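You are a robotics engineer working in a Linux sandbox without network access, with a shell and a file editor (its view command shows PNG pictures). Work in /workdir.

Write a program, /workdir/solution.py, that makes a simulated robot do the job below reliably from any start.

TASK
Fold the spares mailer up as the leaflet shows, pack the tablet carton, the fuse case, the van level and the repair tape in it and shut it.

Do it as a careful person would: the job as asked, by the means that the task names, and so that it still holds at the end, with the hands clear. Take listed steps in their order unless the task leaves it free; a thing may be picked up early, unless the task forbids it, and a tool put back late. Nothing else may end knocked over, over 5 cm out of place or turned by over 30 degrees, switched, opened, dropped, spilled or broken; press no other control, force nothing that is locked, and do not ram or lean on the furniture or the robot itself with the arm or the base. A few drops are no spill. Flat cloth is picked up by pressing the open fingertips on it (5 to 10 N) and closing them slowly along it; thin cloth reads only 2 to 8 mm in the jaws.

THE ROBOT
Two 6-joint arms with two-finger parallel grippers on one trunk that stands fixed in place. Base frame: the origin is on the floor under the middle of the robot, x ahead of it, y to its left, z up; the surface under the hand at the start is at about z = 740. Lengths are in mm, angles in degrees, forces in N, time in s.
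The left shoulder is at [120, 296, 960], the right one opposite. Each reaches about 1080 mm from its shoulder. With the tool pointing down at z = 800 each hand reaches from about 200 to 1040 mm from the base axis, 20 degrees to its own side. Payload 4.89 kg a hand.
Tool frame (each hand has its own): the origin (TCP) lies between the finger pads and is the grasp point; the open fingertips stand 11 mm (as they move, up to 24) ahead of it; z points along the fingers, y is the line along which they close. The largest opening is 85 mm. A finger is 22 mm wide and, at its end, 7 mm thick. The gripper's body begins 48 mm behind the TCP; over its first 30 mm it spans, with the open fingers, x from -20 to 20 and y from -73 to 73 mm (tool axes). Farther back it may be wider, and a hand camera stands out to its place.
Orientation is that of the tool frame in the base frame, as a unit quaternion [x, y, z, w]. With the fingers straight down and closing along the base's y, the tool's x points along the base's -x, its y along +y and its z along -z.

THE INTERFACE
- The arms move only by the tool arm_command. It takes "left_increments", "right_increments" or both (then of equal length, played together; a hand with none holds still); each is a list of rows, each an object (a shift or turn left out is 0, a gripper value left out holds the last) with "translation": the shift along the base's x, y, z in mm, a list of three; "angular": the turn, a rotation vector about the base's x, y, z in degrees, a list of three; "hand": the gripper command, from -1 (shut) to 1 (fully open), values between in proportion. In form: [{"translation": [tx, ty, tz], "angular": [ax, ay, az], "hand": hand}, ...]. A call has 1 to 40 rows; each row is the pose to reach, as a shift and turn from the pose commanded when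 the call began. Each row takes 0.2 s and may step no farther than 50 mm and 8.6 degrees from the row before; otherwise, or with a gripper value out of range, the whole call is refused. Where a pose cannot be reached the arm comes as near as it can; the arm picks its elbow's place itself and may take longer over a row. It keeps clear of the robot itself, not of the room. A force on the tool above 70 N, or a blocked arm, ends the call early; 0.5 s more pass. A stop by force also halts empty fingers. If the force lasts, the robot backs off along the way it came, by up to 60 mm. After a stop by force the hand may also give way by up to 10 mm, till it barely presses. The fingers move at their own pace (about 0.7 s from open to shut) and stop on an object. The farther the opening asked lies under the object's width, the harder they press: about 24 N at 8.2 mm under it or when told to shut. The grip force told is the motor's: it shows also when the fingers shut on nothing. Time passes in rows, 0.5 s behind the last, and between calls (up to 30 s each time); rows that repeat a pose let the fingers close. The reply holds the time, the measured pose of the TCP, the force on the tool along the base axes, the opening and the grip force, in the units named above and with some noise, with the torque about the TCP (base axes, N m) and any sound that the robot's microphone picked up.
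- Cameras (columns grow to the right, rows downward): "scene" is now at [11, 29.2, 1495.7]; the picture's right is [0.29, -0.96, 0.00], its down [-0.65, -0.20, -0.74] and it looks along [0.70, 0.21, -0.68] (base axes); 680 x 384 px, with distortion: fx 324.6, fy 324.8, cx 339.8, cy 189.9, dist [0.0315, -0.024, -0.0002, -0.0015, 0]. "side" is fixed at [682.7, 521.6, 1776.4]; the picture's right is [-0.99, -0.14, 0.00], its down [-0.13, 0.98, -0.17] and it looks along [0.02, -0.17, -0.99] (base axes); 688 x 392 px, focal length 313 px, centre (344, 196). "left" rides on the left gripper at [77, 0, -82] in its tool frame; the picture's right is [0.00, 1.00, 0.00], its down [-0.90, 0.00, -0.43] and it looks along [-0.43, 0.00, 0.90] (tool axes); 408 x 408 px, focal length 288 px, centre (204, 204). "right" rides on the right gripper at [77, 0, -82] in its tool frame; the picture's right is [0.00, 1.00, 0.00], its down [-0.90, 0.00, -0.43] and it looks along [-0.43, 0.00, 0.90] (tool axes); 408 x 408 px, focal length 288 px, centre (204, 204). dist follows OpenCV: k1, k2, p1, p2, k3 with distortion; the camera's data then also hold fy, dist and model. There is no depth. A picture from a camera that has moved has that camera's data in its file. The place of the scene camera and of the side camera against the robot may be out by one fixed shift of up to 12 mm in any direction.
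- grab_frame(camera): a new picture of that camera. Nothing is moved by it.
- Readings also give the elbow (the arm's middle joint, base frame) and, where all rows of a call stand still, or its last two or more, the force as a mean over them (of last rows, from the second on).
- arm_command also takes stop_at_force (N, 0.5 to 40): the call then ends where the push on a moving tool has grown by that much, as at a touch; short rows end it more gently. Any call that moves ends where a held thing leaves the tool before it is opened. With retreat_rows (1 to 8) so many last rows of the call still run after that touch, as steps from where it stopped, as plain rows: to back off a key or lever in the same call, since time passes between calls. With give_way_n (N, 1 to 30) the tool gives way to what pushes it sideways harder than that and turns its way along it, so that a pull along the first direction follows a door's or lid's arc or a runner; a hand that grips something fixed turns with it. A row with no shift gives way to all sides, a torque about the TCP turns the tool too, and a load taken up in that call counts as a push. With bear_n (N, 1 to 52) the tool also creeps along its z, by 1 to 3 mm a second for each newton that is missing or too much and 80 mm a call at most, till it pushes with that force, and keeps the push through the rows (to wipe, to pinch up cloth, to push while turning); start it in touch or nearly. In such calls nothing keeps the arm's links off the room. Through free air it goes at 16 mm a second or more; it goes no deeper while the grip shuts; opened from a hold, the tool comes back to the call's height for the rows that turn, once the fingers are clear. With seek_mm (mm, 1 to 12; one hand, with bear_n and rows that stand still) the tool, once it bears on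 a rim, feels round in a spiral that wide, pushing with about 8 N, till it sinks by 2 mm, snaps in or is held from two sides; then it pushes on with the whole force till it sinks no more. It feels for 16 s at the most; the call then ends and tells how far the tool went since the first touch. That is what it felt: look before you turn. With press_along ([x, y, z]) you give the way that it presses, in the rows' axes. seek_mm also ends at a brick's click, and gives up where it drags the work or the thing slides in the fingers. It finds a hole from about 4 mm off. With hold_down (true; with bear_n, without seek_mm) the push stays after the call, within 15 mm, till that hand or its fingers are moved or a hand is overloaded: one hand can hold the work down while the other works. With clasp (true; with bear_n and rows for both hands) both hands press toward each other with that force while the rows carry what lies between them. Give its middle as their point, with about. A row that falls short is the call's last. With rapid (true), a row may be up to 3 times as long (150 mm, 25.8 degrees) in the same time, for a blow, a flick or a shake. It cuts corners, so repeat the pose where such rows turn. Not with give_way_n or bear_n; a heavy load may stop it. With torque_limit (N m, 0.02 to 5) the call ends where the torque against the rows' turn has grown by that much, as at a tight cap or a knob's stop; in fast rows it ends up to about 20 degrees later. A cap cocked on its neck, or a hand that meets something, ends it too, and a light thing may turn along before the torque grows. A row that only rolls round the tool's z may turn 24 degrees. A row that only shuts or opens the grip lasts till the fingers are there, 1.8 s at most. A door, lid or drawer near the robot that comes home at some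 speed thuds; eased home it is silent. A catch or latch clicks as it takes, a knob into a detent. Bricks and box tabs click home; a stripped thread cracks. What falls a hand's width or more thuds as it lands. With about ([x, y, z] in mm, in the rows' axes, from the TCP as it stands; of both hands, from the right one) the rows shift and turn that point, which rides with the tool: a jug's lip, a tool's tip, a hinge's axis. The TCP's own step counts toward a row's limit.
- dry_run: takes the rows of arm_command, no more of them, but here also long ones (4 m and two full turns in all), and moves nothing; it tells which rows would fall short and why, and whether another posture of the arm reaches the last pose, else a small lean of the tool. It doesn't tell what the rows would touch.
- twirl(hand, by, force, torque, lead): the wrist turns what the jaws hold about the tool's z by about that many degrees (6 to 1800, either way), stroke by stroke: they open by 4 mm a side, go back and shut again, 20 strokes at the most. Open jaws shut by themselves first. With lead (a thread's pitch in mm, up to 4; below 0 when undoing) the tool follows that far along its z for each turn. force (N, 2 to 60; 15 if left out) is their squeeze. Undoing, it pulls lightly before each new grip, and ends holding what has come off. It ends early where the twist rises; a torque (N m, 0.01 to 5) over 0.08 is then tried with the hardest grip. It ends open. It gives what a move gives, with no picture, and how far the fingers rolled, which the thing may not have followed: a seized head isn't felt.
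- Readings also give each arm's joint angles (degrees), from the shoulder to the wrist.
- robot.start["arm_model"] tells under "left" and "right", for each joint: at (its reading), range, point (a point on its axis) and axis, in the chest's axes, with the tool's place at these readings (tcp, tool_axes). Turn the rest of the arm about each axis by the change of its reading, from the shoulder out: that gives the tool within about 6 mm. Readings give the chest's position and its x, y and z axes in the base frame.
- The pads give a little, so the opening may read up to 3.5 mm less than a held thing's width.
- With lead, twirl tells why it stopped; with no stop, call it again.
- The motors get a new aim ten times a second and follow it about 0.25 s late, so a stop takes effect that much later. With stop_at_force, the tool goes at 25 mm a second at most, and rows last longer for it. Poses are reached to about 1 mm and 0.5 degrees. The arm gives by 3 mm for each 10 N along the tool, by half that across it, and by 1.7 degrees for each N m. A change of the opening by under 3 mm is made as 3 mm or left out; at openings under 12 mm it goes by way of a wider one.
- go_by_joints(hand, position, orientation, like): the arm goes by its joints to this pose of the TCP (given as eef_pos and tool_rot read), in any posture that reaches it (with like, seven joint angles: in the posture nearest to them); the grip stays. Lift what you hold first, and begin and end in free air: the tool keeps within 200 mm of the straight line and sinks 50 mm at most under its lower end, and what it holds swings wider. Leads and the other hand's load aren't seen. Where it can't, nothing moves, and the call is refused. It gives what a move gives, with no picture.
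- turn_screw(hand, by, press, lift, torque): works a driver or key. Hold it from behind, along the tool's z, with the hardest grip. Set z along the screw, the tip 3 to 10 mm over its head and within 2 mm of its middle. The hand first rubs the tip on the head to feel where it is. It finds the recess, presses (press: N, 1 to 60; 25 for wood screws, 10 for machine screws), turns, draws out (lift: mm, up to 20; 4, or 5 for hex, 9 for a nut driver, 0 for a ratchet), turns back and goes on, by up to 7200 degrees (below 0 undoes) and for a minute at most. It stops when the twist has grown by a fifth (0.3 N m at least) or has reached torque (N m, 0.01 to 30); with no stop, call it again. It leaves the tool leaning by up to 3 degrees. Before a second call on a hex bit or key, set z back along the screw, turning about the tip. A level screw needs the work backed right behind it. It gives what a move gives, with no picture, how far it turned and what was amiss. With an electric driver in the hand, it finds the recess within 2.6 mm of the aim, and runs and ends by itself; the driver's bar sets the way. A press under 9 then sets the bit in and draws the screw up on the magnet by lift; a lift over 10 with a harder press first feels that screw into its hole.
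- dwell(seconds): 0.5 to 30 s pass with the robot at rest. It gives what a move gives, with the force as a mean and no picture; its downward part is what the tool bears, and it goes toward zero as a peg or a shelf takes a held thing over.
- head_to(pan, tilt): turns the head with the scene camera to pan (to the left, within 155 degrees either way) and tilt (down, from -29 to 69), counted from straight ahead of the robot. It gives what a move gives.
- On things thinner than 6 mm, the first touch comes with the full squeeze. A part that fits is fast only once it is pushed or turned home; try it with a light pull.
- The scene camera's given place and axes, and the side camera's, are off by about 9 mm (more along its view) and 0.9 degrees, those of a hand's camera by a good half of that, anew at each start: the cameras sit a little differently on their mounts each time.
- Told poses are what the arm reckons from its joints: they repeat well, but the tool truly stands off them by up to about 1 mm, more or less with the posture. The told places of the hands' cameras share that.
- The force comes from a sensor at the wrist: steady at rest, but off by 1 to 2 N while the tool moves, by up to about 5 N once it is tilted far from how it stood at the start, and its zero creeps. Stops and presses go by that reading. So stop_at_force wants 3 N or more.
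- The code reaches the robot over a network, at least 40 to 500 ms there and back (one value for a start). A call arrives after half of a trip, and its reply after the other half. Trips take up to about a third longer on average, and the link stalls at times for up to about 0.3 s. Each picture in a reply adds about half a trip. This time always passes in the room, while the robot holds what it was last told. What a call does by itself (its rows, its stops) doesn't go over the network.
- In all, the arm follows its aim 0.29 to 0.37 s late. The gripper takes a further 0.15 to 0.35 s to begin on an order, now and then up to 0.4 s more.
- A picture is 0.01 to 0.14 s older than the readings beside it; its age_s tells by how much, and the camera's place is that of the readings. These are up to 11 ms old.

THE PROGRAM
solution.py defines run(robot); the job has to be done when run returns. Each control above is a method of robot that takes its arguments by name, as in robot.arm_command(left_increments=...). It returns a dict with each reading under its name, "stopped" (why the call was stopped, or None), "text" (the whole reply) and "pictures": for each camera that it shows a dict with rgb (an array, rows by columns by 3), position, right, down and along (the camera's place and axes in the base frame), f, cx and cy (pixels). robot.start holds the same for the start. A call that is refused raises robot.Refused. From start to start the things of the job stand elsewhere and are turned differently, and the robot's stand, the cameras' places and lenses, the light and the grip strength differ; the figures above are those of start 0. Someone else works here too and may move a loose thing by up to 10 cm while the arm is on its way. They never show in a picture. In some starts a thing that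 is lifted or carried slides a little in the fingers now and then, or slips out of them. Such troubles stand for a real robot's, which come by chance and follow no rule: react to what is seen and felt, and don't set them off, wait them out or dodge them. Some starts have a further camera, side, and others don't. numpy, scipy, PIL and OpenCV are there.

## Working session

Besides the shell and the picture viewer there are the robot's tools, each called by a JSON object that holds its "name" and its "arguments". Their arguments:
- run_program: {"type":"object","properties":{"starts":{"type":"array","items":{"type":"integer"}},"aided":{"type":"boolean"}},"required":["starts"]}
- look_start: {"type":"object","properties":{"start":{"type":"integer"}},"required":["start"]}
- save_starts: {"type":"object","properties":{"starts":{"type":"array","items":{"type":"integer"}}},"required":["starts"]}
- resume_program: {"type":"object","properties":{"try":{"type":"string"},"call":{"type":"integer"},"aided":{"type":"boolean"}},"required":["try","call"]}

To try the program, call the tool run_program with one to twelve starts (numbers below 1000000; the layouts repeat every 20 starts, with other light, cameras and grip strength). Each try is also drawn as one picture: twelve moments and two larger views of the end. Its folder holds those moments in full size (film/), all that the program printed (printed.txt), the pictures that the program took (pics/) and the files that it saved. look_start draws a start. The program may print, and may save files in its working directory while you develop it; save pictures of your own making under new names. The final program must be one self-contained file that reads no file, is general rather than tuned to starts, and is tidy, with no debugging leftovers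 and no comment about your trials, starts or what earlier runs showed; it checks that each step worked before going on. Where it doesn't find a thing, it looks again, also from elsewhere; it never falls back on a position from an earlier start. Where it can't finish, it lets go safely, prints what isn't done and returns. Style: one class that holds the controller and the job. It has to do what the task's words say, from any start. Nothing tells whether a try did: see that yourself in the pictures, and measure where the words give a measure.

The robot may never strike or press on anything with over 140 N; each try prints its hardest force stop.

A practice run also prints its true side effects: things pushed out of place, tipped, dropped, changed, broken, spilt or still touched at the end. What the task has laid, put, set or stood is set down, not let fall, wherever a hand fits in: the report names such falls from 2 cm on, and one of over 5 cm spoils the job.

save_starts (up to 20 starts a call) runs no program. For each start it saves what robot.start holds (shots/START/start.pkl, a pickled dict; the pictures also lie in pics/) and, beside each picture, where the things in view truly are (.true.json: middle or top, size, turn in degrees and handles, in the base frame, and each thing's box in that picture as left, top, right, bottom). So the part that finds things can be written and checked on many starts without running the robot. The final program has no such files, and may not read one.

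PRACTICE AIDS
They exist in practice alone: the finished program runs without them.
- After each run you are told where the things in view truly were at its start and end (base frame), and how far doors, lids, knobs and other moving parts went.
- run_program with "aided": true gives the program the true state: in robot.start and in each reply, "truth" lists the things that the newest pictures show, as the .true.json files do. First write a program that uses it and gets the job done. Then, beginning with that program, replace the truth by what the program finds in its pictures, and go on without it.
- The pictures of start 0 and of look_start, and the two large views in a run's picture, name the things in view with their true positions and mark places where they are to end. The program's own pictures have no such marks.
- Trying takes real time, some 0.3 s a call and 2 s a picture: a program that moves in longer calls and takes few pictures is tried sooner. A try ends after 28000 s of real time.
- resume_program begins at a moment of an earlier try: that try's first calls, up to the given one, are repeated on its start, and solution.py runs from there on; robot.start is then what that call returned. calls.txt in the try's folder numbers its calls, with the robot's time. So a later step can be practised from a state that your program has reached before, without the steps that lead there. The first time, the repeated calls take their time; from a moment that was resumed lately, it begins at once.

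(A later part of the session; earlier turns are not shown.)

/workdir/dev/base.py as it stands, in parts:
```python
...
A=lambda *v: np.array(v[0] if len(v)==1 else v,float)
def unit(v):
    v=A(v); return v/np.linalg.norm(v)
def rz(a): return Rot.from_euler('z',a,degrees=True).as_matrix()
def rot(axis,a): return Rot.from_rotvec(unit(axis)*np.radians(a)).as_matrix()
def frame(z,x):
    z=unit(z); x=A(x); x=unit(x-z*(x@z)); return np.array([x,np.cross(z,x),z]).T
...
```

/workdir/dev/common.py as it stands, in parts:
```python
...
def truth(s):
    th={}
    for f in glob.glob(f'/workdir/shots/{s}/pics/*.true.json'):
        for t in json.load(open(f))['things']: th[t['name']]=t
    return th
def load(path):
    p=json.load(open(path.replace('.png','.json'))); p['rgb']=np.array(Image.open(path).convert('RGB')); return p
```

```bash
cd /workdir; cat > dev/geo.py <<'E'
import numpy as np, pickle, cv2
from scipy.spatial.transform import Rotation as Rot
from PIL import Image
from base import A,unit,rz,rot,frame
np.set_printoptions(suppress=True,precision=1,linewidth=160)
START=pickle.load(open('/workdir/shots/0/start.pkl','rb'))
class Arm:
    def __init__(s,h,st=START):
        m=st['arm_model'][h]; i=[0,1,3,4,5,6]
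        s.q0=A(m['at'])[i]; s.lim=A(m['range'])[i]; s.pt=A(m['point'])[i]+A(0,0,960); s.ax=A(m['axis'])[i]; s.ax/=np.linalg.norm(s.ax,axis=1)[:,None]
        s.tcp=A(m['tcp'])+A(0,0,960); s.R=Rot.from_matrix(A(m['tool_axes']).T).as_matrix()
    def fk(s,q):
        R=np.eye(3); t=np.zeros(3); P=[];X=[]
        Rs=Rot.from_rotvec(s.ax*np.radians(q-s.q0)[:,None]).as_matrix()
        for p,a,r in zip(s.pt,s.ax,Rs):
            P.append(R@p+t); X.append(R@a); t=R@(p-r@p)+t; R=R@r
        return R@s.tcp+t,R@s.R,np.array(P),np.array(X)
    def ik(s,p,R,q,n=30):
        q=q.copy()
        for _ in range(n):
            t,T,P,X=s.fk(q); e=np.r_[p-t,200*Rot.from_matrix(R@T.T).as_rotvec()]
            if np.linalg.norm(e)<.05: break
            J=np.vstack([np.cross(X,t-P).T,200*X.T]); d=np.degrees(J.T@np.linalg.solve(J@J.T+25*np.eye(6),e))
            q=np.clip(q+d*min(1,15/abs(d).max()),s.lim[:,0],s.lim[:,1])
        return q,np.linalg.norm(e)
    def capsules(s,q):
        t,T,P,X=s.fk(q); sh=P[1]; ax=X[1]; sg=np.sign((P[2]-P[1])@ax)
        el=P[2]; w1=P[3]; w2=P[4]; w3=P[5]; el2=el+ax*((w1-el)@ax)
        return [(sh,el,58),(el,el2,58),(el2,w1,45),(w1-unit(w2-w1)*10,w2,42),(w2-unit(w3-w2)*45,w3,42),(w3-T[:,2]*140,t-T[:,2]*100,42)]
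def tiplen(g): return 24.3-13.3*(g/85)**2.1
def boxpts(lo,hi,h=3):
    g=[np.linspace(a,b,max(2,int(np.ceil((b-a)/h))+1)) for a,b in zip(lo,hi)]
    P=np.stack(np.meshgrid(*g,indexing='ij'),-1).reshape(-1,3)
    return P[((P==A(lo))|(P==A(hi))).any(1)]
def link(a,b,r,w,h=3):
    a,b=A(a),A(b); L=np.linalg.norm(b-a); u=(b-a)/L
    P=boxpts((-w,-r*.7,-r),(w,L+r*.7,r),h)
    return np.c_[P[:,0],a[0]+u[0]*P[:,1]-u[1]*P[:,2],a[1]+u[1]*P[:,1]+u[0]*P[:,2]]
_c={}
def gripper(g):
    g=round(g)
    if g in _c: return _c[g]
    L=tiplen(g); y=g/2
    kn=A(y+25,L-50); el=A(62+4*g/85,-71-10*g/85)
    F=[boxpts((-11,y,L-38),(11,y+6.3,L),2),boxpts((-7.5,y+6,L-42),(7.5,y+13.5,L-7),2.5),link((y+7.5,L-45),kn,6.5,13),link(kn,el,6.5,17,4),link((y+7.5,L-45),(13,-78),6.5,19,4),link(el,(31,-84),6,10,4)]
    F=np.vstack(F); F=np.vstack([F,F*A(1,-1,1)])
    B=[boxpts((-17,-18,-80),(17,18,-56),5)]
    for z in range(-68,-200,-6):
        a=np.linspace(0,2*np.pi,36,endpoint=False); r=min(39,22+(-68-z)*.8); B.append(np.c_[r*np.cos(a),r*np.sin(a),a*0+z])
    C=boxpts((-14,-17,-34),(14,17,0),4)@np.array([[.9026,0,.4305],[0,1,0],[-.4305,0,.9026]])+A(77,0,-82)
    _c[g]=np.vstack([F]+B+[C,boxpts((35,-6,-125),(75,6,-105),5)]); return _c[g]
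def hand(p,R,g): return gripper(g)@R.T+p
# panel: parent, pivot(x,y), outward direction, outline
def mir(P): return [(-x,y) for x,y in P]
def sym(P): return P+mir(P)[::-1]
PAN={'base':(None,(0,0),(0,0),sym([(98.2,-56.5),(98.2,56.5)])),
 'front':('base',(0,-56.5),(0,-1),sym([(95,-56.5),(95,-114.5)])),
 'back':('base',(0,56.5),(0,1),sym([(95,56.5),(95,114.8)])),
 'lid':('back',(0,114.8),(0,1),sym([(87,114.8),(87,224.2)])),
 'tuck':('lid',(0,224.2),(0,1),sym([(84,224.2),(84,255),(78,270),(64,276)]))}
for s_,n in ((1,'R'),(-1,'L')):
    f=(lambda P:P) if s_>0 else mir
    ear=[(95,59.5),(145,59.5),(145,100),(122,113),(95,113)]
    PAN['fe'+n]=('front',(95*s_,0),(s_,0),f([(x,-y) for x,y in ear])); PAN['be'+n]=('back',(95*s_,0),(s_,0),f(ear))
    PAN['out'+n]=('base',(98.2*s_,0),(s_,0),f([(98.2,-58),(156.3,-58),(156.3,58),(98.2,58)]))
    PAN['top'+n]=('out'+n,(156.3*s_,0),(s_,0),f([(156.3,-55),(163.1,-55),(163.1,55),(156.3,55)]))
    PAN['in'+n]=('top'+n,(163.1*s_,0),(s_,0),f([(163.1,-54),(220,-52),(220,52),(163.1,54)]))
    PAN['wing'+n]=('lid',(87*s_,0),(s_,0),f([(87,118),(103,123),(118,138),(135,166),(135,206),(87,218)]))
def panels(ang):
    T={}
    for n,(par,pv,out,P) in PAN.items():
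        if par is None: T[n]=(np.eye(3),np.zeros(3)); continue
        r=rot(np.cross((*out,0),(0,0,1)),ang.get(n,0)); p=A(*pv,1.5); R,t=T[par]
        T[n]=(R@r,R@(p-r@p)+t)
    return T
def pdist(pts,ang,names=None):
    out={}
    for n,(R,t) in panels(ang).items():
        if names and n not in names: continue
        q=(pts-t)@R; P=A(PAN[n][3]); E=np.roll(P,-1,0)-P
        N=np.c_[E[:,1],-E[:,0]]/np.linalg.norm(E,axis=1)[:,None]
        if N[0]@(P[0]-P.mean(0))<0: N=-N
        d=(q[:,:2]@N.T-(N*P).sum(1)).max(1); z=abs(q[:,2]-1.5)-1.5
        out[n]=float((np.hypot(np.maximum(d,0),np.maximum(z,0))+np.minimum(np.maximum(d,z),0)).min())
    return out
def near(pts,ang,lim=8):
    d=pdist(pts,ang); d['table']=pts[:,2].min(); return {k:round(float(v),1) for k,v in d.items() if v<lim}
def tip(point,z,x,g=0):
    R=frame(z,x); return A(point)-R[:,2]*tiplen(g),R,g
def draw(ang,hands,views=((0,-1,.05),(1,0,.05),(0,-.01,1)),S=1.0):
    ims=[]
    for v in views:
        v=unit(v); r=unit(np.cross((0,0,1),v)); u=np.cross(v,r); im=np.full((400,460,3),255,np.uint8)
        pr=lambda P:np.c_[230+S*(P-A(0,30,90))@r,200-S*(P-A(0,30,90))@u].astype(np.int32)
        for H,col in zip(hands,((200,60,60),(60,60,220))):
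            for a,b in pr(H):
                if 0<=a<460 and 0<=b<400: im[b,a]=col
        for n,(R,t) in panels(ang).items():
            P=A(PAN[n][3]); cv2.polylines(im,[pr(np.c_[P,np.full(len(P),1.5)]@R.T+t)],True,(0,120,0),1,cv2.LINE_AA)
        ims.append(im)
    return np.hstack(ims)
E
cat > dev/k1.py <<'E'
from geo import *
arm=Arm('left')
for name,c,yaw in (('45',(720,400),-135),('45b',(560,250),-135),('45+40',(720,400),-95),('45-40',(720,400),-175),('str',(780,215),180),('str2',(600,215),180),('str-25',(780,215),155)):
  for start in (0,30):
    M=rz(yaw); c3=A(*c,740); q=arm.q0.copy(); out=[]; worst=0
    angs=list(range(90,start-1,-10))+list(range(start,141,10))
    for i,a in enumerate(angs):
        r=A(0,-np.cos(np.radians(a)),np.sin(np.radians(a)))
        p,R,g=tip(A(0,-56.5,1.5)+r*28,-r,(1,0,0))
        q,e=arm.ik(c3+M@p,M@R,q,100); worst=max(worst,e)
        if i>5 and a in (start,140): out.append(q.round().astype(int).tolist())
    print(name,start,round(worst,1),out[-2:])
# holder for the back wall
from scipy.optimize import differential_evolution
def holder(v):
    x,y,tilt,az,roll=v; t,a=np.radians([tilt,az]); z=-A(np.sin(t)*np.cos(a),np.sin(t)*np.sin(a),np.cos(t))
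    R=frame(z,(0,0,1))@rz(roll); H=hand(-R[:,2]*24.3,R,0); H=H+A(x,y,0); H[:,2]+=3-H[np.linalg.norm(H-A(x,y,0),axis=1)<20,2].min(); return H
for top in (120,130,138):
  def cost(v):
    H=holder(v)[::3]; far=H[np.linalg.norm(H-A(v[0],v[1],3),axis=1)>45]
    d=pdist(H,{'front':84,'back':top,'lid':5},['front','feL','back','beL','lid','wingL','tuck'])
    return -min(min(d.values()),far[:,2].min()-3)
  r=differential_evolution(cost,[(-88,-40),(-28,20),(20,65),(150,270),(-180,180)],maxiter=25,popsize=10,seed=1,polish=False); print(top,r.x,-r.fun)
E
cd dev; time python3 k1.py
```

```text
45 0 0.5 [[-46, 53, 111, 75, 1, -89], [0, 58, 61, 79, 123, 58]]
45 30 0.0 [[-41, 45, 126, 178, 30, 9], [0, 58, 61, 79, 123, 58]]
45b 0 0.0 [[-48, 53, 144, 107, 3, -90], [14, 46, 85, 85, 113, 69]]
45b 30 0.0 [[-38, 54, 155, 220, 31, 13], [14, 46, 85, 85, 113, 69]]
45+40 0 109.2 [[-28, 85, 119, 273, 57, 90], [-7, 65, 45, 61, 99, 82]]
45+40 30 0.0 [[-24, 58, 136, 250, 65, 75], [-7, 65, 45, 61, 99, 82]]
45-40 0 0.0 [[-39, 71, 60, 41, 34, -90], [5, 49, 88, 126, 139, 15]]
45-40 30 0.0 [[-36, 51, 84, 93, 42, -50], [5, 49, 88, 126, 139, 15]]
str 0 0.0 [[-22, 74, 53, 37, 22, -90], [18, 61, 60, 101, 137, 27]]
str 30 0.0 [[-19, 54, 79, 104, 35, -35], [18, 61, 60, 101, 137, 27]]
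str2 0 0.0 [[-29, 58, 94, 62, 29, -90], [23, 44, 95, 114, 135, 33]]
str2 30 0.0 [[-25, 39, 113, 115, 38, -43], [23, 44, 95, 114, 135, 33]]
str-25 0 684.3 [[-20, 112, 2, -66, 31, -91], [18, 56, 123, -66, 140, -10]]
str-25 30 0.0 [[-14, 73, 36, 61, 48, -58], [18, 56, 79, 143, 140, -10]]
120 [-87.3   8.7  51.8 212.1 -43.3] 11.564681247925037
130 [-86.2  12.9  60.  214.8 -37. ] 5.600274446104857
138 [-87.8  -6.9  62.4 204.8  18.4] -0.5843762336153535
real	0m12.495s
user	0m12.302s
sys	0m0.125s
```

```bash
cd /workdir; ls; ls dev runs; cat dev/base.py; cat dev/geo.py
```

```text
dev
pics
runs
shots
solution.py
start0
sum.py
dev:
base.py
common.py
e1.py
e2.py
e3.py
e4.py
geo.py
k1.py
mont.py
ortho.py
top.py

runs:
002_start4
003_start4
004_start4
005_start4
006_start4
007_start4
008_start4
009_start4
010_start4
011_start4
011_start6
011_start9
import numpy as np, json, cv2
from scipy.spatial.transform import Rotation as Rot, Slerp
from PIL import Image
A=lambda *v: np.array(v[0] if len(v)==1 else v,float)
def unit(v):
    v=A(v); return v/np.linalg.norm(v)
def rz(a): return Rot.from_euler('z',a,degrees=True).as_matrix()
def rot(axis,a): return Rot.from_rotvec(unit(axis)*np.radians(a)).as_matrix()
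def frame(z,x):
    z=unit(z); x=A(x); x=unit(x-z*(x@z)); return np.array([x,np.cross(z,x),z]).T
CAM=np.array([[0,1,0],[-0.9026,0,-0.4305],[-0.4305,0,0.9026]]).T
class Base:
    def __init__(s,robot):
        s.r=robot; s.o=robot.start; s.cmd={}; s.grip={}; s.n=0; s.tr={}
        s.note(s.o)
        for h in ('left','right'):
            s.sync(h); s.grip[h]=min(85,s.o[h+'_grip_width'])
    def note(s,o):
        if 'left_eef_pos' in o: s.o=o
        for t in o.get('truth',[]) or []: s.tr[t['name'].replace('spares mailer ','')]=t
        return o
    def pose(s,h): return A(s.o[h+'_eef_pos']),Rot.from_quat(s.o[h+'_tool_rot']).as_matrix()
    def sync(s,h): s.cmd[h]=s.pose(h)
    def force(s,h): return A(s.o[h+'_wrist_force'])
    def rows(s,h,path,step,turn):
        p0,R0=s.cmd[h]; g0=s.grip[h]; out=[]
        for w in path:
            p,R=A(w[0]),w[1]; g=w[2] if len(w)>2 and w[2] is not None else g0
            rv=Rot.from_matrix(R@R0.T).as_rotvec()
            n=max(1,int(np.ceil(max(np.linalg.norm(p-p0)/step,np.degrees(np.linalg.norm(rv))/turn)-1e-6)))
            for i in range(1,n+1):
                t=i/n; out.append((p0+(p-p0)*t,Rot.from_rotvec(rv*t).as_matrix()@R0,g))
            p0,R0,g0=p,R,g
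        return out
    def move(s,left=None,right=None,step=40,turn=8,**kw):
        rows={h:s.rows(h,p,step,turn) for h,p in (('left',left),('right',right)) if p}
        n=max(len(r) for r in rows.values())
        for r in rows.values(): r+=[r[-1]]*(n-len(r))
        for i in range(0,n,40):
            args={}
            for h,r in rows.items():
                p0,R0=s.cmd[h]
                args[h+'_increments']=[{'translation':(p-p0).round(3).tolist(),'angular':np.degrees(Rot.from_matrix(R@R0.T).as_rotvec()).round(4).tolist(),'hand':float(np.clip(g/42.5-1,-1,1))} for p,R,g in r[i:i+40]]
            o=s.note(s.r.arm_command(**args,**kw))
            for h,r in rows.items():
                p,R,g=r[i:i+40][-1]; s.cmd[h]=(p,R); s.grip[h]=g
                if o['stopped'] or 'bear_n' in kw: s.sync(h)
            if o['stopped']:
                print('STOPPED',o['stopped']); return o
        return o
    def go(s,h,*path,**kw): return s.move(**{h:list(path)},**kw)
    def jaws(s,h,g): return s.go(h,(*s.cmd[h],g))
    def joints(s,h,p,R,**kw):
        o=s.note(s.r.go_by_joints(hand=h,position=list(map(float,p)),orientation=list(Rot.from_matrix(R).as_quat()),**kw)); s.cmd[h]=(A(p),R); return o
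    def snap(s,c):
        o=s.note(s.r.grab_frame(camera=c)); return o['pictures'][c]
    def campose(s,cam,target,down):
        al=unit(A(target)-A(cam)); r=unit(np.cross(down,al)); d=np.cross(al,r)
        R=np.array([r,d,al]).T@CAM.T
        return A(cam)-R@A(77,0,-82),R
    def angles(s): return {k:round(t['now']) for k,t in s.tr.items() if 'now' in t}
import numpy as np, pickle, cv2
from scipy.spatial.transform import Rotation as Rot
from PIL import Image
from base import A,unit,rz,rot,frame
np.set_printoptions(suppress=True,precision=1,linewidth=160)
START=pickle.load(open('/workdir/shots/0/start.pkl','rb'))
class Arm:
    def __init__(s,h,st=START):
        m=st['arm_model'][h]; i=[0,1,3,4,5,6]
        s.q0=A(m['at'])[i]; s.lim=A(m['range'])[i]; s.pt=A(m['point'])[i]+A(0,0,960); s.ax=A(m['axis'])[i]; s.ax/=np.linalg.norm(s.ax,axis=1)[:,None]
        s.tcp=A(m['tcp'])+A(0,0,960); s.R=Rot.from_matrix(A(m['tool_axes']).T).as_matrix()
    def fk(s,q):
        R=np.eye(3); t=np.zeros(3); P=[];X=[]
        Rs=Rot.from_rotvec(s.ax*np.radians(q-s.q0)[:,None]).as_matrix()
        for p,a,r in zip(s.pt,s.ax,Rs):
            P.append(R@p+t); X.append(R@a); t=R@(p-r@p)+t; R=R@r
        return R@s.tcp+t,R@s.R,np.array(P),np.array(X)
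    def ik(s,p,R,q,n=30):
        q=q.copy()
        for _ in range(n):
            t,T,P,X=s.fk(q); e=np.r_[p-t,200*Rot.from_matrix(R@T.T).as_rotvec()]
            if np.linalg.norm(e)<.05: break
            J=np.vstack([np.cross(X,t-P).T,200*X.T]); d=np.degrees(J.T@np.linalg.solve(J@J.T+25*np.eye(6),e))
            q=np.clip(q+d*min(1,15/abs(d).max()),s.lim[:,0],s.lim[:,1])
        return q,np.linalg.norm(e)
    def capsules(s,q):
        t,T,P,X=s.fk(q); sh=P[1]; ax=X[1]; sg=np.sign((P[2]-P[1])@ax)
        el=P[2]; w1=P[3]; w2=P[4]; w3=P[5]; el2=el+ax*((w1-el)@ax)
        return [(sh,el,58),(el,el2,58),(el2,w1,45),(w1-unit(w2-w1)*10,w2,42),(w2-unit(w3-w2)*45,w3,42),(w3-T[:,2]*140,t-T[:,2]*100,42)]
def tiplen(g): return 24.3-13.3*(g/85)**2.1
def boxpts(lo,hi,h=3):
    g=[np.linspace(a,b,max(2,int(np.ceil((b-a)/h))+1)) for a,b in zip(lo,hi)]
    P=np.stack(np.meshgrid(*g,indexing='ij'),-1).reshape(-1,3)
    return P[((P==A(lo))|(P==A(hi))).any(1)]
def link(a,b,r,w,h=3):
    a,b=A(a),A(b); L=np.linalg.norm(b-a); u=(b-a)/L
    P=boxpts((-w,-r*.7,-r),(w,L+r*.7,r),h)
    return np.c_[P[:,0],a[0]+u[0]*P[:,1]-u[1]*P[:,2],a[1]+u[1]*P[:,1]+u[0]*P[:,2]]
_c={}
def gripper(g):
    g=round(g)
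    if g in _c: return _c[g]
    L=tiplen(g); y=g/2
    kn=A(y+25,L-50); el=A(62+4*g/85,-71-10*g/85)
    F=[boxpts((-11,y,L-38),(11,y+6.3,L),2),boxpts((-7.5,y+6,L-42),(7.5,y+13.5,L-7),2.5),link((y+7.5,L-45),kn,6.5,13),link(kn,el,6.5,17,4),link((y+7.5,L-45),(13,-78),6.5,19,4),link(el,(31,-84),6,10,4)]
    F=np.vstack(F); F=np.vstack([F,F*A(1,-1,1)])
    B=[boxpts((-17,-18,-80),(17,18,-56),5)]
    for z in range(-68,-200,-6):
        a=np.linspace(0,2*np.pi,36,endpoint=False); r=min(39,22+(-68-z)*.8); B.append(np.c_[r*np.cos(a),r*np.sin(a),a*0+z])
    C=boxpts((-14,-17,-34),(14,17,0),4)@np.array([[.9026,0,.4305],[0,1,0],[-.4305,0,.9026]])+A(77,0,-82)
    _c[g]=np.vstack([F]+B+[C,boxpts((35,-6,-125),(75,6,-105),5)]); return _c[g]
def hand(p,R,g): return gripper(g)@R.T+p
# panel: parent, pivot(x,y), outward direction, outline
def mir(P): return [(-x,y) for x,y in P]
def sym(P): return P+mir(P)[::-1]
PAN={'base':(None,(0,0),(0,0),sym([(98.2,-56.5),(98.2,56.5)])),
 'front':('base',(0,-56.5),(0,-1),sym([(95,-56.5),(95,-114.5)])),
 'back':('base',(0,56.5),(0,1),sym([(95,56.5),(95,114.8)])),
 'lid':('back',(0,114.8),(0,1),sym([(87,114.8),(87,224.2)])),
 'tuck':('lid',(0,224.2),(0,1),sym([(84,224.2),(84,255),(78,270),(64,276)]))}
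for s_,n in ((1,'R'),(-1,'L')):
    f=(lambda P:P) if s_>0 else mir
    ear=[(95,59.5),(145,59.5),(145,100),(122,113),(95,113)]
    PAN['fe'+n]=('front',(95*s_,0),(s_,0),f([(x,-y) for x,y in ear])); PAN['be'+n]=('back',(95*s_,0),(s_,0),f(ear))
    PAN['out'+n]=('base',(98.2*s_,0),(s_,0),f([(98.2,-58),(156.3,-58),(156.3,58),(98.2,58)]))
    PAN['top'+n]=('out'+n,(156.3*s_,0),(s_,0),f([(156.3,-55),(163.1,-55),(163.1,55),(156.3,55)]))
    PAN['in'+n]=('top'+n,(163.1*s_,0),(s_,0),f([(163.1,-54),(220,-52),(220,52),(163.1,54)]))
    PAN['wing'+n]=('lid',(87*s_,0),(s_,0),f([(87,118),(103,123),(118,138),(135,166),(135,206),(87,218)]))
def panels(ang):
    T={}
    for n,(par,pv,out,P) in PAN.items():
        if par is None: T[n]=(np.eye(3),np.zeros(3)); continue
        r=rot(np.cross((*out,0),(0,0,1)),ang.get(n,0)); p=A(*pv,1.5); R,t=T[par]
        T[n]=(R@r,R@(p-r@p)+t)
    return T
def pdist(pts,ang,names=None):
    out={}
    for n,(R,t) in panels(ang).items():
        if names and n not in names: continue
        q=(pts-t)@R; P=A(PAN[n][3]); E=np.roll(P,-1,0)-P
        N=np.c_[E[:,1],-E[:,0]]/np.linalg.norm(E,axis=1)[:,None]
        if N[0]@(P[0]-P.mean(0))<0: N=-N
        d=(q[:,:2]@N.T-(N*P).sum(1)).max(1); z=abs(q[:,2]-1.5)-1.5
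        out[n]=float((np.hypot(np.maximum(d,0),np.maximum(z,0))+np.minimum(np.maximum(d,z),0)).min())
    return out
def near(pts,ang,lim=8):
    d=pdist(pts,ang); d['table']=pts[:,2].min(); return {k:round(float(v),1) for k,v in d.items() if v<lim}
def tip(point,z,x,g=0):
    R=frame(z,x); return A(point)-R[:,2]*tiplen(g),R,g
def draw(ang,hands,views=((0,-1,.05),(1,0,.05),(0,-.01,1)),S=1.0):
    ims=[]
    for v in views:
        v=unit(v); r=unit(np.cross((0,0,1),v)); u=np.cross(v,r); im=np.full((400,460,3),255,np.uint8)
        pr=lambda P:np.c_[230+S*(P-A(0,30,90))@r,200-S*(P-A(0,30,90))@u].astype(np.int32)
        for H,col in zip(hands,((200,60,60),(60,60,220))):
            for a,b in pr(H):
                if 0<=a<460 and 0<=b<400: im[b,a]=col
        for n,(R,t) in panels(ang).items():
            P=A(PAN[n][3]); cv2.polylines(im,[pr(np.c_[P,np.full(len(P),1.5)]@R.T+t)],True,(0,120,0),1,cv2.LINE_AA)
        ims.append(im)
    return np.hstack(ims)
```

View /workdir/start0/pics/000_scene.png

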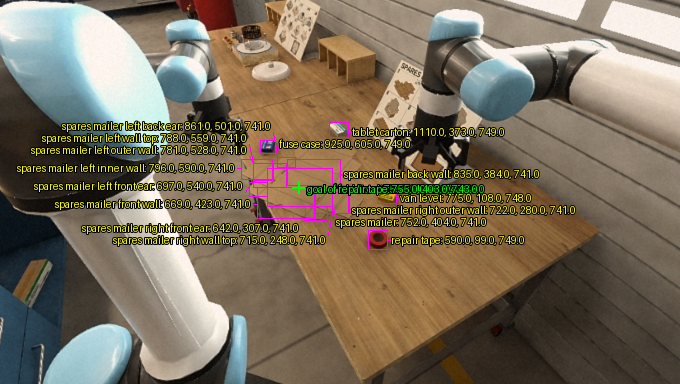

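```bash
cd /workdir; cat dev/e4.py; cat dev/common.py dev/top.py dev/mont.py; ls shots/0 shots/0/pics; ls pics | head; python3 -c "
import json;d=json.load(open('shots/0/pics/000_side.true.json'));print(json.dumps(d)[:5000])"
```

```text
def run(robot):
    b=Base(robot)
    np.set_printoptions(suppress=True)
    m=b.tr['spares mailer']; c=A(m['centre']); c[2]=740; M=rz(m['yaw'])
    def P(tip,z,x,off=(0,0,24)):
        R=M@frame(z,x); return (c+M@A(tip)-R@A(off),R)
    if m['yaw']==-173:
        h,o,edge,inw,hold,zr,xh='left','right',A(-40,-114.5,0),A(0,1,0),A(30,-30,0),(-.6,-.35,-.72),(1,0,0)
    elif m['yaw']==-172:
        h,o,edge,inw,hold,zr,xh='right','left',A(220,0,0),A(-1,0,0),A(55,-20,0),(.3,.5,-.8),(1,0,0)
    else:
        h,o,edge,inw,hold,zr,xh='right','left',A(0,277,0),A(0,-1,0),A(0,25,0),(0,.5,-.8),(1,0,0)
    z=inw*np.sin(np.radians(4))+A(0,0,-1); x=A(1,0,0) if inw[1] else A(0,1,0)
    sgn=-np.sign(frame(z,x)[:,1]@inw); off=A(0,sgn*42.6,11)
    L=lambda d,zz:P(edge+inw*d+A(0,0,zz),z,x,off)
    def rep(tag):
        p,R=b.pose(h); t=b.tr; q=M.T@(p+R@off-c)-edge; F=M.T@b.force(h)
        print(tag,'d,z',round(q@inw,1),round(q[2],1),'F',round(F@inw,1),round(F[2],1),{k:v for k,v in b.angles().items() if v},t['spares mailer']['centre'],b.o[h+'_grip_width'],b.o['t'])
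    b.move(**{h:[L(-8,100),L(-8,8)],o:[(*P(hold+A(0,0,150),zr,xh),0),P(hold+A(0,0,14),zr,xh)]})
    b.go(o,*[b.cmd[o]]*3,bear_n=22,hold_down=True,press_along=[0,0,-1]); b.snap(h); rep('held')
    for F in (4,7,12):
        b.go(h,L(-6,2.5))
        b.go(h,*[b.cmd[h]]*2,bear_n=2,press_along=[0,0,-1]); rep('table')
        b.go(h,*[b.cmd[h]]*3,bear_n=F,press_along=list(M@inw)); rep(f'edge {F}')
        p,R=b.cmd[h]
        b.go(h,(p+A(0,0,10),R),step=2,bear_n=F,press_along=list(M@inw)); rep(' up')
        if F==7:
            p,R=b.cmd[h]
        if F==12:
            p,R=b.cmd[h]
            b.go(h,(p+A(0,0,15),R),step=3,bear_n=7,press_along=list(M@inw)); rep(' up')
            b.snap(h)
        p,R=b.cmd[h]; b.go(h,(p-M@inw*25,R),L(-15,4)); rep(' released')
import numpy as np, cv2, json, glob, pickle
from PIL import Image
def project(p,P):
    P=np.asarray(P,float); d=P-np.array(p['position'])
    z=d@np.array(p['along']); zz=np.where(z>1,z,1)
    x=d@np.array(p['right'])/zz; y=d@np.array(p['down'])/zz
    ok=z>1
    if 'dist' in p:
        k1,k2,p1,p2,k3=p['dist']; r2=x*x+y*y; ok=ok&(r2<2.0)
        g=1+k1*r2+k2*r2**2+k3*r2**3
        x,y=x*g+2*p1*x*y+p2*(r2+2*x*x), y*g+p1*(r2+2*y*y)+2*p2*x*y
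    u=p['f']*x+p['cx']; v=p.get('fy',p['f'])*y+p['cy']
    return np.where(ok,u,-1e4),np.where(ok,v,-1e4)
def truth(s):
    th={}
    for f in glob.glob(f'/workdir/shots/{s}/pics/*.true.json'):
        for t in json.load(open(f))['things']: th[t['name']]=t
    return th
def load(path):
    p=json.load(open(path.replace('.png','.json'))); p['rgb']=np.array(Image.open(path).convert('RGB')); return p
from common import *
ims=[]
for s in range(20):
    d=pickle.load(open(f'/workdir/shots/{s}/start.pkl','rb'))
    r=3.5
    X,Y=np.meshgrid(np.arange(1400,0,-r),np.arange(800,-600,-r),indexing='ij')
    P=np.stack([X,Y,np.full_like(X,740)],-1)
    out=np.zeros(X.shape+(3,),np.uint8)
    for c in ['scene','side']:
        p=d['pictures'][c]; u,v=project(p,P)
        im=cv2.remap(p['rgb'],u.astype('f4')-.5,v.astype('f4')-.5,cv2.INTER_LINEAR)
        ok=(u>1)&(v>1)&(u<p['rgb'].shape[1]-1)&(v<p['rgb'].shape[0]-1)
        out[ok]=im[ok]
    f=lambda x,y:(int((800-y)/r),int((1400-x)/r))
    cv2.circle(out,f(60,420),int(920/r),(255,0,0)); cv2.circle(out,f(60,-420),int(920/r),(0,255,0))
    cv2.putText(out,str(s),(5,20),0,.7,(255,255,0),2)
    cv2.drawMarker(out,f(600,0),(0,0,255),0,8)
    ims.append(out)
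Image.fromarray(np.vstack([np.hstack(ims[i*5:i*5+5]) for i in range(4)])).save('/tmp/m.png')
import sys,glob
from PIL import Image, ImageDraw
# mont.py rundir pattern cols size [from to]
d=sorted(glob.glob(f'/workdir/runs/{sys.argv[1]}*'))[-1]
fs=sorted(glob.glob(d+'/'+sys.argv[2]+'.png'))
fs=[f for f in fs if '/000_' not in f]
cols=int(sys.argv[3]); W=int(sys.argv[4])
if len(sys.argv)>5: fs=fs[int(sys.argv[5]):int(sys.argv[6])]
ims=[Image.open(f).convert('RGB') for f in fs]
ims=[i.resize((W,int(i.height*W/i.width)),Image.LANCZOS) for i in ims]
H=max(i.height for i in ims)
M=Image.new('RGB',(W*min(cols,len(ims)),H*((len(ims)+cols-1)//cols)))
for k,(i,f) in enumerate(zip(ims,fs)):
    ImageDraw.Draw(i).text((4,4),f.split('/')[-1],fill=(255,255,0)); M.paste(i,(k%cols*W,k//cols*H))
M.save('/tmp/m.png'); print(len(fs))
shots/0:
pics
start.pkl

shots/0/pics:
000_left.json
000_left.png
000_left.true.json
000_right.json
000_right.png
000_right.true.json
000_scene.json
000_scene.png
000_scene.true.json
000_side.json
000_side.png
000_side.true.json
{"time_s": 0.0, "things": [{"name": "spares mailer", "centre": [752.0, 404.0, 741.0], "size": [196.0, 113.0, 3.0], "yaw": -103.0, "tilt": 0, "foot_top_z": [740.0, 743.0], "box": [302, 178, 356, 245]}, {"name": "tablet carton", "centre": [1110.0, 373.0, 749.0], "size": [78.0, 46.0, 19.0], "yaw": -134.0, "tilt": 0, "foot_top_z": [740.0, 759.0], "box": [210, 175, 238, 200]}, {"name": "spares mailer inside", "top": [755.0, 403.0, 743.0], "size": [152.0, 86.0], "yaw": -103.0}, {"name": "fuse case", "centre": [925.0, 605.0, 749.0], "size": [62.0, 44.0, 18.0], "yaw": 14.0, "tilt": 0, "foot_top_z": [740.0, 758.0], "box": [256, 257, 277, 273]}, {"name": "van level", "centre": [775.0, 108.0, 748.0], "size": [56.0, 44.0, 16.0], "yaw": 84.0, "tilt":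 0, "foot_top_z": [740.0, 756.0], "box": [326, 117, 342, 135]}, {"name": "repair tape", "centre": [590.0, 99.0, 749.0], "size": [54.0, 54.0, 19.0], "yaw": 19.0, "tilt": 0, "foot_top_z": [740.0, 759.0], "box": [380, 122, 396, 139]}, {"name": "spares mailer left front ear", "centre": [697.0, 540.0, 741.0], "handles": [[706.0, 558.0, 741.0]], "moves": "turns", "axis": [0.97, -0.23, 0.0], "pivot": [690.0, 516.0, 741.0], "now": -0.0, "shut_open": [90.0, 0.0], "box": [330, 244, 350, 264]}, {"name": "spares mailer front wall", "centre": [669.0, 423.0, 741.0], "moves": "turns", "axis": [0.23, 0.97, 0.0], "pivot": [697.0, 417.0, 741.0], "now": 0.0, "shut_open": [90.0, 0.0], "box": [335, 191, 371, 251]}, {"name": "spares mailer left outer wall", "centre": [781.0, 528.0, 741.0], "moves": "turns", "axis": [0.97, -0.23, 0.0], "pivot": [774.0, 499.0, 741.0], "now": -0.0, "shut_open": [90.0, 0.0], "box": [295, 233, 334, 262]}, {"name": "spares mailer left wall top", "centre": [788.0, 559.0, 741.0], "moves": "turns", "axis": [0.97, -0.23, 0.0], "pivot": [788.0, 556.0, 741.0], "now": 0.0, "shut_open": [90.0, 0.0], "box": [295, 250, 327, 263]}, {"name": "spares mailer left inner wall", "centre": [796.0, 590.0, 741.0], "handles": [[801.0, 610.0, 741.0]], "moves": "turns", "axis": [0.97, -0.23, 0.0], "pivot": [789.0, 562.0, 741.0], "now": 0.0, "shut_open": [90.0, 0.0], "box": [290, 252, 326, 280]}, {"name": "spares mailer right front ear", "centre": [642.0, 307.0, 741.0], "handles": [[641.0, 287.0, 741.0]], "moves": "turns", "axis": [-0.97, 0.23, 0.0], "pivot": [646.0, 331.0, 741.0], "now": -0.0, "shut_open": [90.0, 0.0], "box": [356, 177, 373, 197]}, {"name": "spares mailer left back ear", "centre": [861.0, 501.0, 741.0], "handles": [[862.0, 521.0, 741.0]], "moves": "turns", "axis": [0.97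, -0.23, 0.0], "pivot": [857.0, 476.0, 741.0], "now": 0.0, "shut_open": [90.0, 0.0], "box": [284, 226, 301, 246]}, {"name": "spares mailer right outer wall", "centre": [722.0, 280.0, 741.0], "moves": "turns", "axis": [-0.97, 0.23, 0.0], "pivot": [729.0, 308.0, 741.0], "now": -0.0, "shut_open": [90.0, 0.0], "box": [324, 162, 362, 190]}, {"name": "spares mailer back wall", "centre": [835.0, 384.0, 741.0], "moves": "turns", "axis": [-0.23, -0.97, 0.0], "pivot": [807.0, 391.0, 741.0], "now": -0.0, "shut_open": [90.0, 0.0], "box": [286, 173, 324, 232]}, {"name": "spares mailer right wall top", "centre": [715.0, 248.0, 741.0], "moves": "turns", "axis": [-0.97, 0.23, 0.0], "pivot": [716.0, 252.0, 741.0], "now": 0.0, "shut_open": [90.0, 0.0], "box": [331, 161, 361, 174]}]}
```

View /workdir/shots/0/pics/000_side.png

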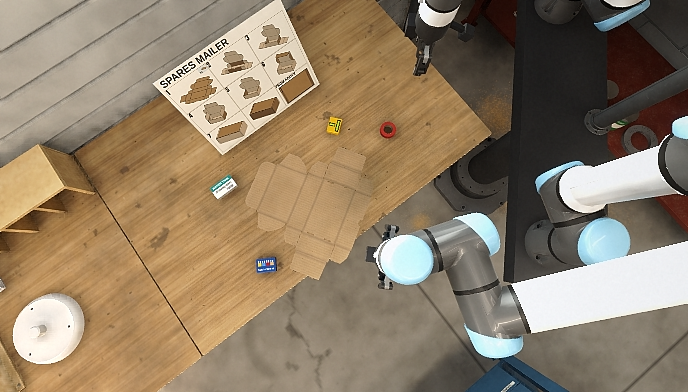

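```bash
cd /workdir/dev; python3 top.py; cp /tmp/m.png /tmp/layouts.png; ls ../pics; ls ../runs/002_start4/pics ../runs/003_start4/pics | head -60; python3 - <<'E'
from common import *
for s in range(20):
    t=truth(s)
    f=lambda n:(tuple(int(v) for v in t[n]['centre'][:2]),int(t[n]['yaw'])) if n in t else None
    d=pickle.load(open(f'/workdir/shots/{s}/start.pkl','rb'))
    print(s,*[f(n) for n in ('spares mailer','tablet carton','fuse case','van level','repair tape')],list(d['pictures']))
E
```

```text
../runs/002_start4/pics:
000_left.json
000_left.png
000_right.json
000_right.png
000_scene.json
000_scene.png
000_side.json
000_side.png
002_right.json
002_right.png
005_right.json
005_right.png
007_right.json
007_right.png
009_right.json
009_right.png
012_right.json
012_right.png
014_right.json
014_right.png

../runs/003_start4/pics:
000_left.json
000_left.png
000_right.json
000_right.png
000_scene.json
000_scene.png
000_side.json
000_side.png
005_right.json
005_right.png
007_right.json
007_right.png
009_right.json
009_right.png
012_right.json
012_right.png
014_right.json
014_right.png
017_right.json
017_right.png
019_right.json
019_right.png
0 ((752, 404), -103) ((1110, 373), -134) ((925, 605), 14) ((775, 108), 84) ((590, 99), 19) ['scene', 'right', 'left', 'side']
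1 ((755, 407), -130) ((1003, 648), 34) ((1089, 455), 41) ((657, 154), 85) ((651, 17), -153) ['scene', 'right', 'left', 'side']
2 ((722, 390), -141) ((1099, 363), -91) ((1061, 462), 27) ((583, 65), 17) ((775, 46), -178) ['scene', 'right', 'left', 'side']
3 ((722, 257), -96) ((1092, 431), -130) ((918, 428), -116) ((601, 60), -62) ((793, 46), 62) ['scene', 'right', 'left', 'side']
4 ((779, 151), -173) ((1025, -16), 1) ((1059, 198), 129) ((467, 126), -37) ((583, -121), -21) ['scene', 'right', 'left', 'side']
5 ((722, 353), -156) ((1018, 423), 132) ((1097, 458), 133) ((542, 133), -18) ((844, -36), 134) ['scene', 'right', 'left', 'side']
6 ((793, 153), -172) ((1019, -23), -120) ((1080, 147), -123) ((421, -6), -75) ((610, -25), 78) ['scene', 'right', 'left', 'side']
7 ((748, 360), -116) ((1058, 505), 104) ((946, 470), 47) ((572, 169), 68) ((718, 73), 24) ['scene', 'right', 'left', 'side']
8 ((798, 337), -142) ((1061, 354), -23) ((1060, 580), 15) ((687, -17), -139) ((698, 125), -50) ['scene', 'right', 'left', 'side']
9 ((775, 133), 156) ((1004, 180), -24) ((1061, -79), -175) ((503, 43), 131) ((486, -49), 37) ['scene', 'right', 'left', 'side']
10 ((780, 334), -106) ((1077, 454), 84) ((995, 547), 28) ((706, 51), -101) ((844, 96), 54) ['scene', 'right', 'left', 'side']
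11 ((743, 390), -107) ((960, 550), 116) ((1102, 439), -43) ((673, 100), -49) ((510, 144), -160) ['scene', 'right', 'left', 'side']
12 ((795, 247), -140) ((1072, 454), 25) ((1083, 255), 1) ((727, -150), -89) ((923, -89), 7) ['scene', 'right', 'left', 'side']
13 ((715, 395), -129) ((1043, 483), 106) ((1078, 326), 37) ((488, 84), 152) ((719, 77), 112) ['scene', 'right', 'left', 'side']
14 ((834, 398), 124) ((951, 621), -82) ((1100, 469), 57) ((649, 77), -46) ((755, 73), -153) ['scene', 'right', 'left', 'side']
15 ((741, 383), -131) ((1112, 329), -57) ((1079, 444), 111) ((540, 170), -157) ((679, 101), 10) ['scene', 'right', 'left', 'side']
16 ((801, 374), -124) ((1091, 482), 138) ((1001, 438), 145) ((554, 102), 16) ((698, 98), -28) ['scene', 'right', 'left', 'side']
17 ((769, 400), -130) ((1057, 529), -178) ((998, 443), -21) ((627, 31), 151) ((529, 146), 33) ['scene', 'right', 'left', 'side']
18 ((741, 289), -162) ((1091, 542), 160) ((975, 464), -152) ((549, 110), 58) ((659, -9), -1) ['scene', 'right', 'left', 'side']
19 ((714, 356), -106) ((1063, 534), -140) ((1020, 415), -99) ((682, 41), -113) ((790, 48), -45) ['scene', 'right', 'left', 'side']
```

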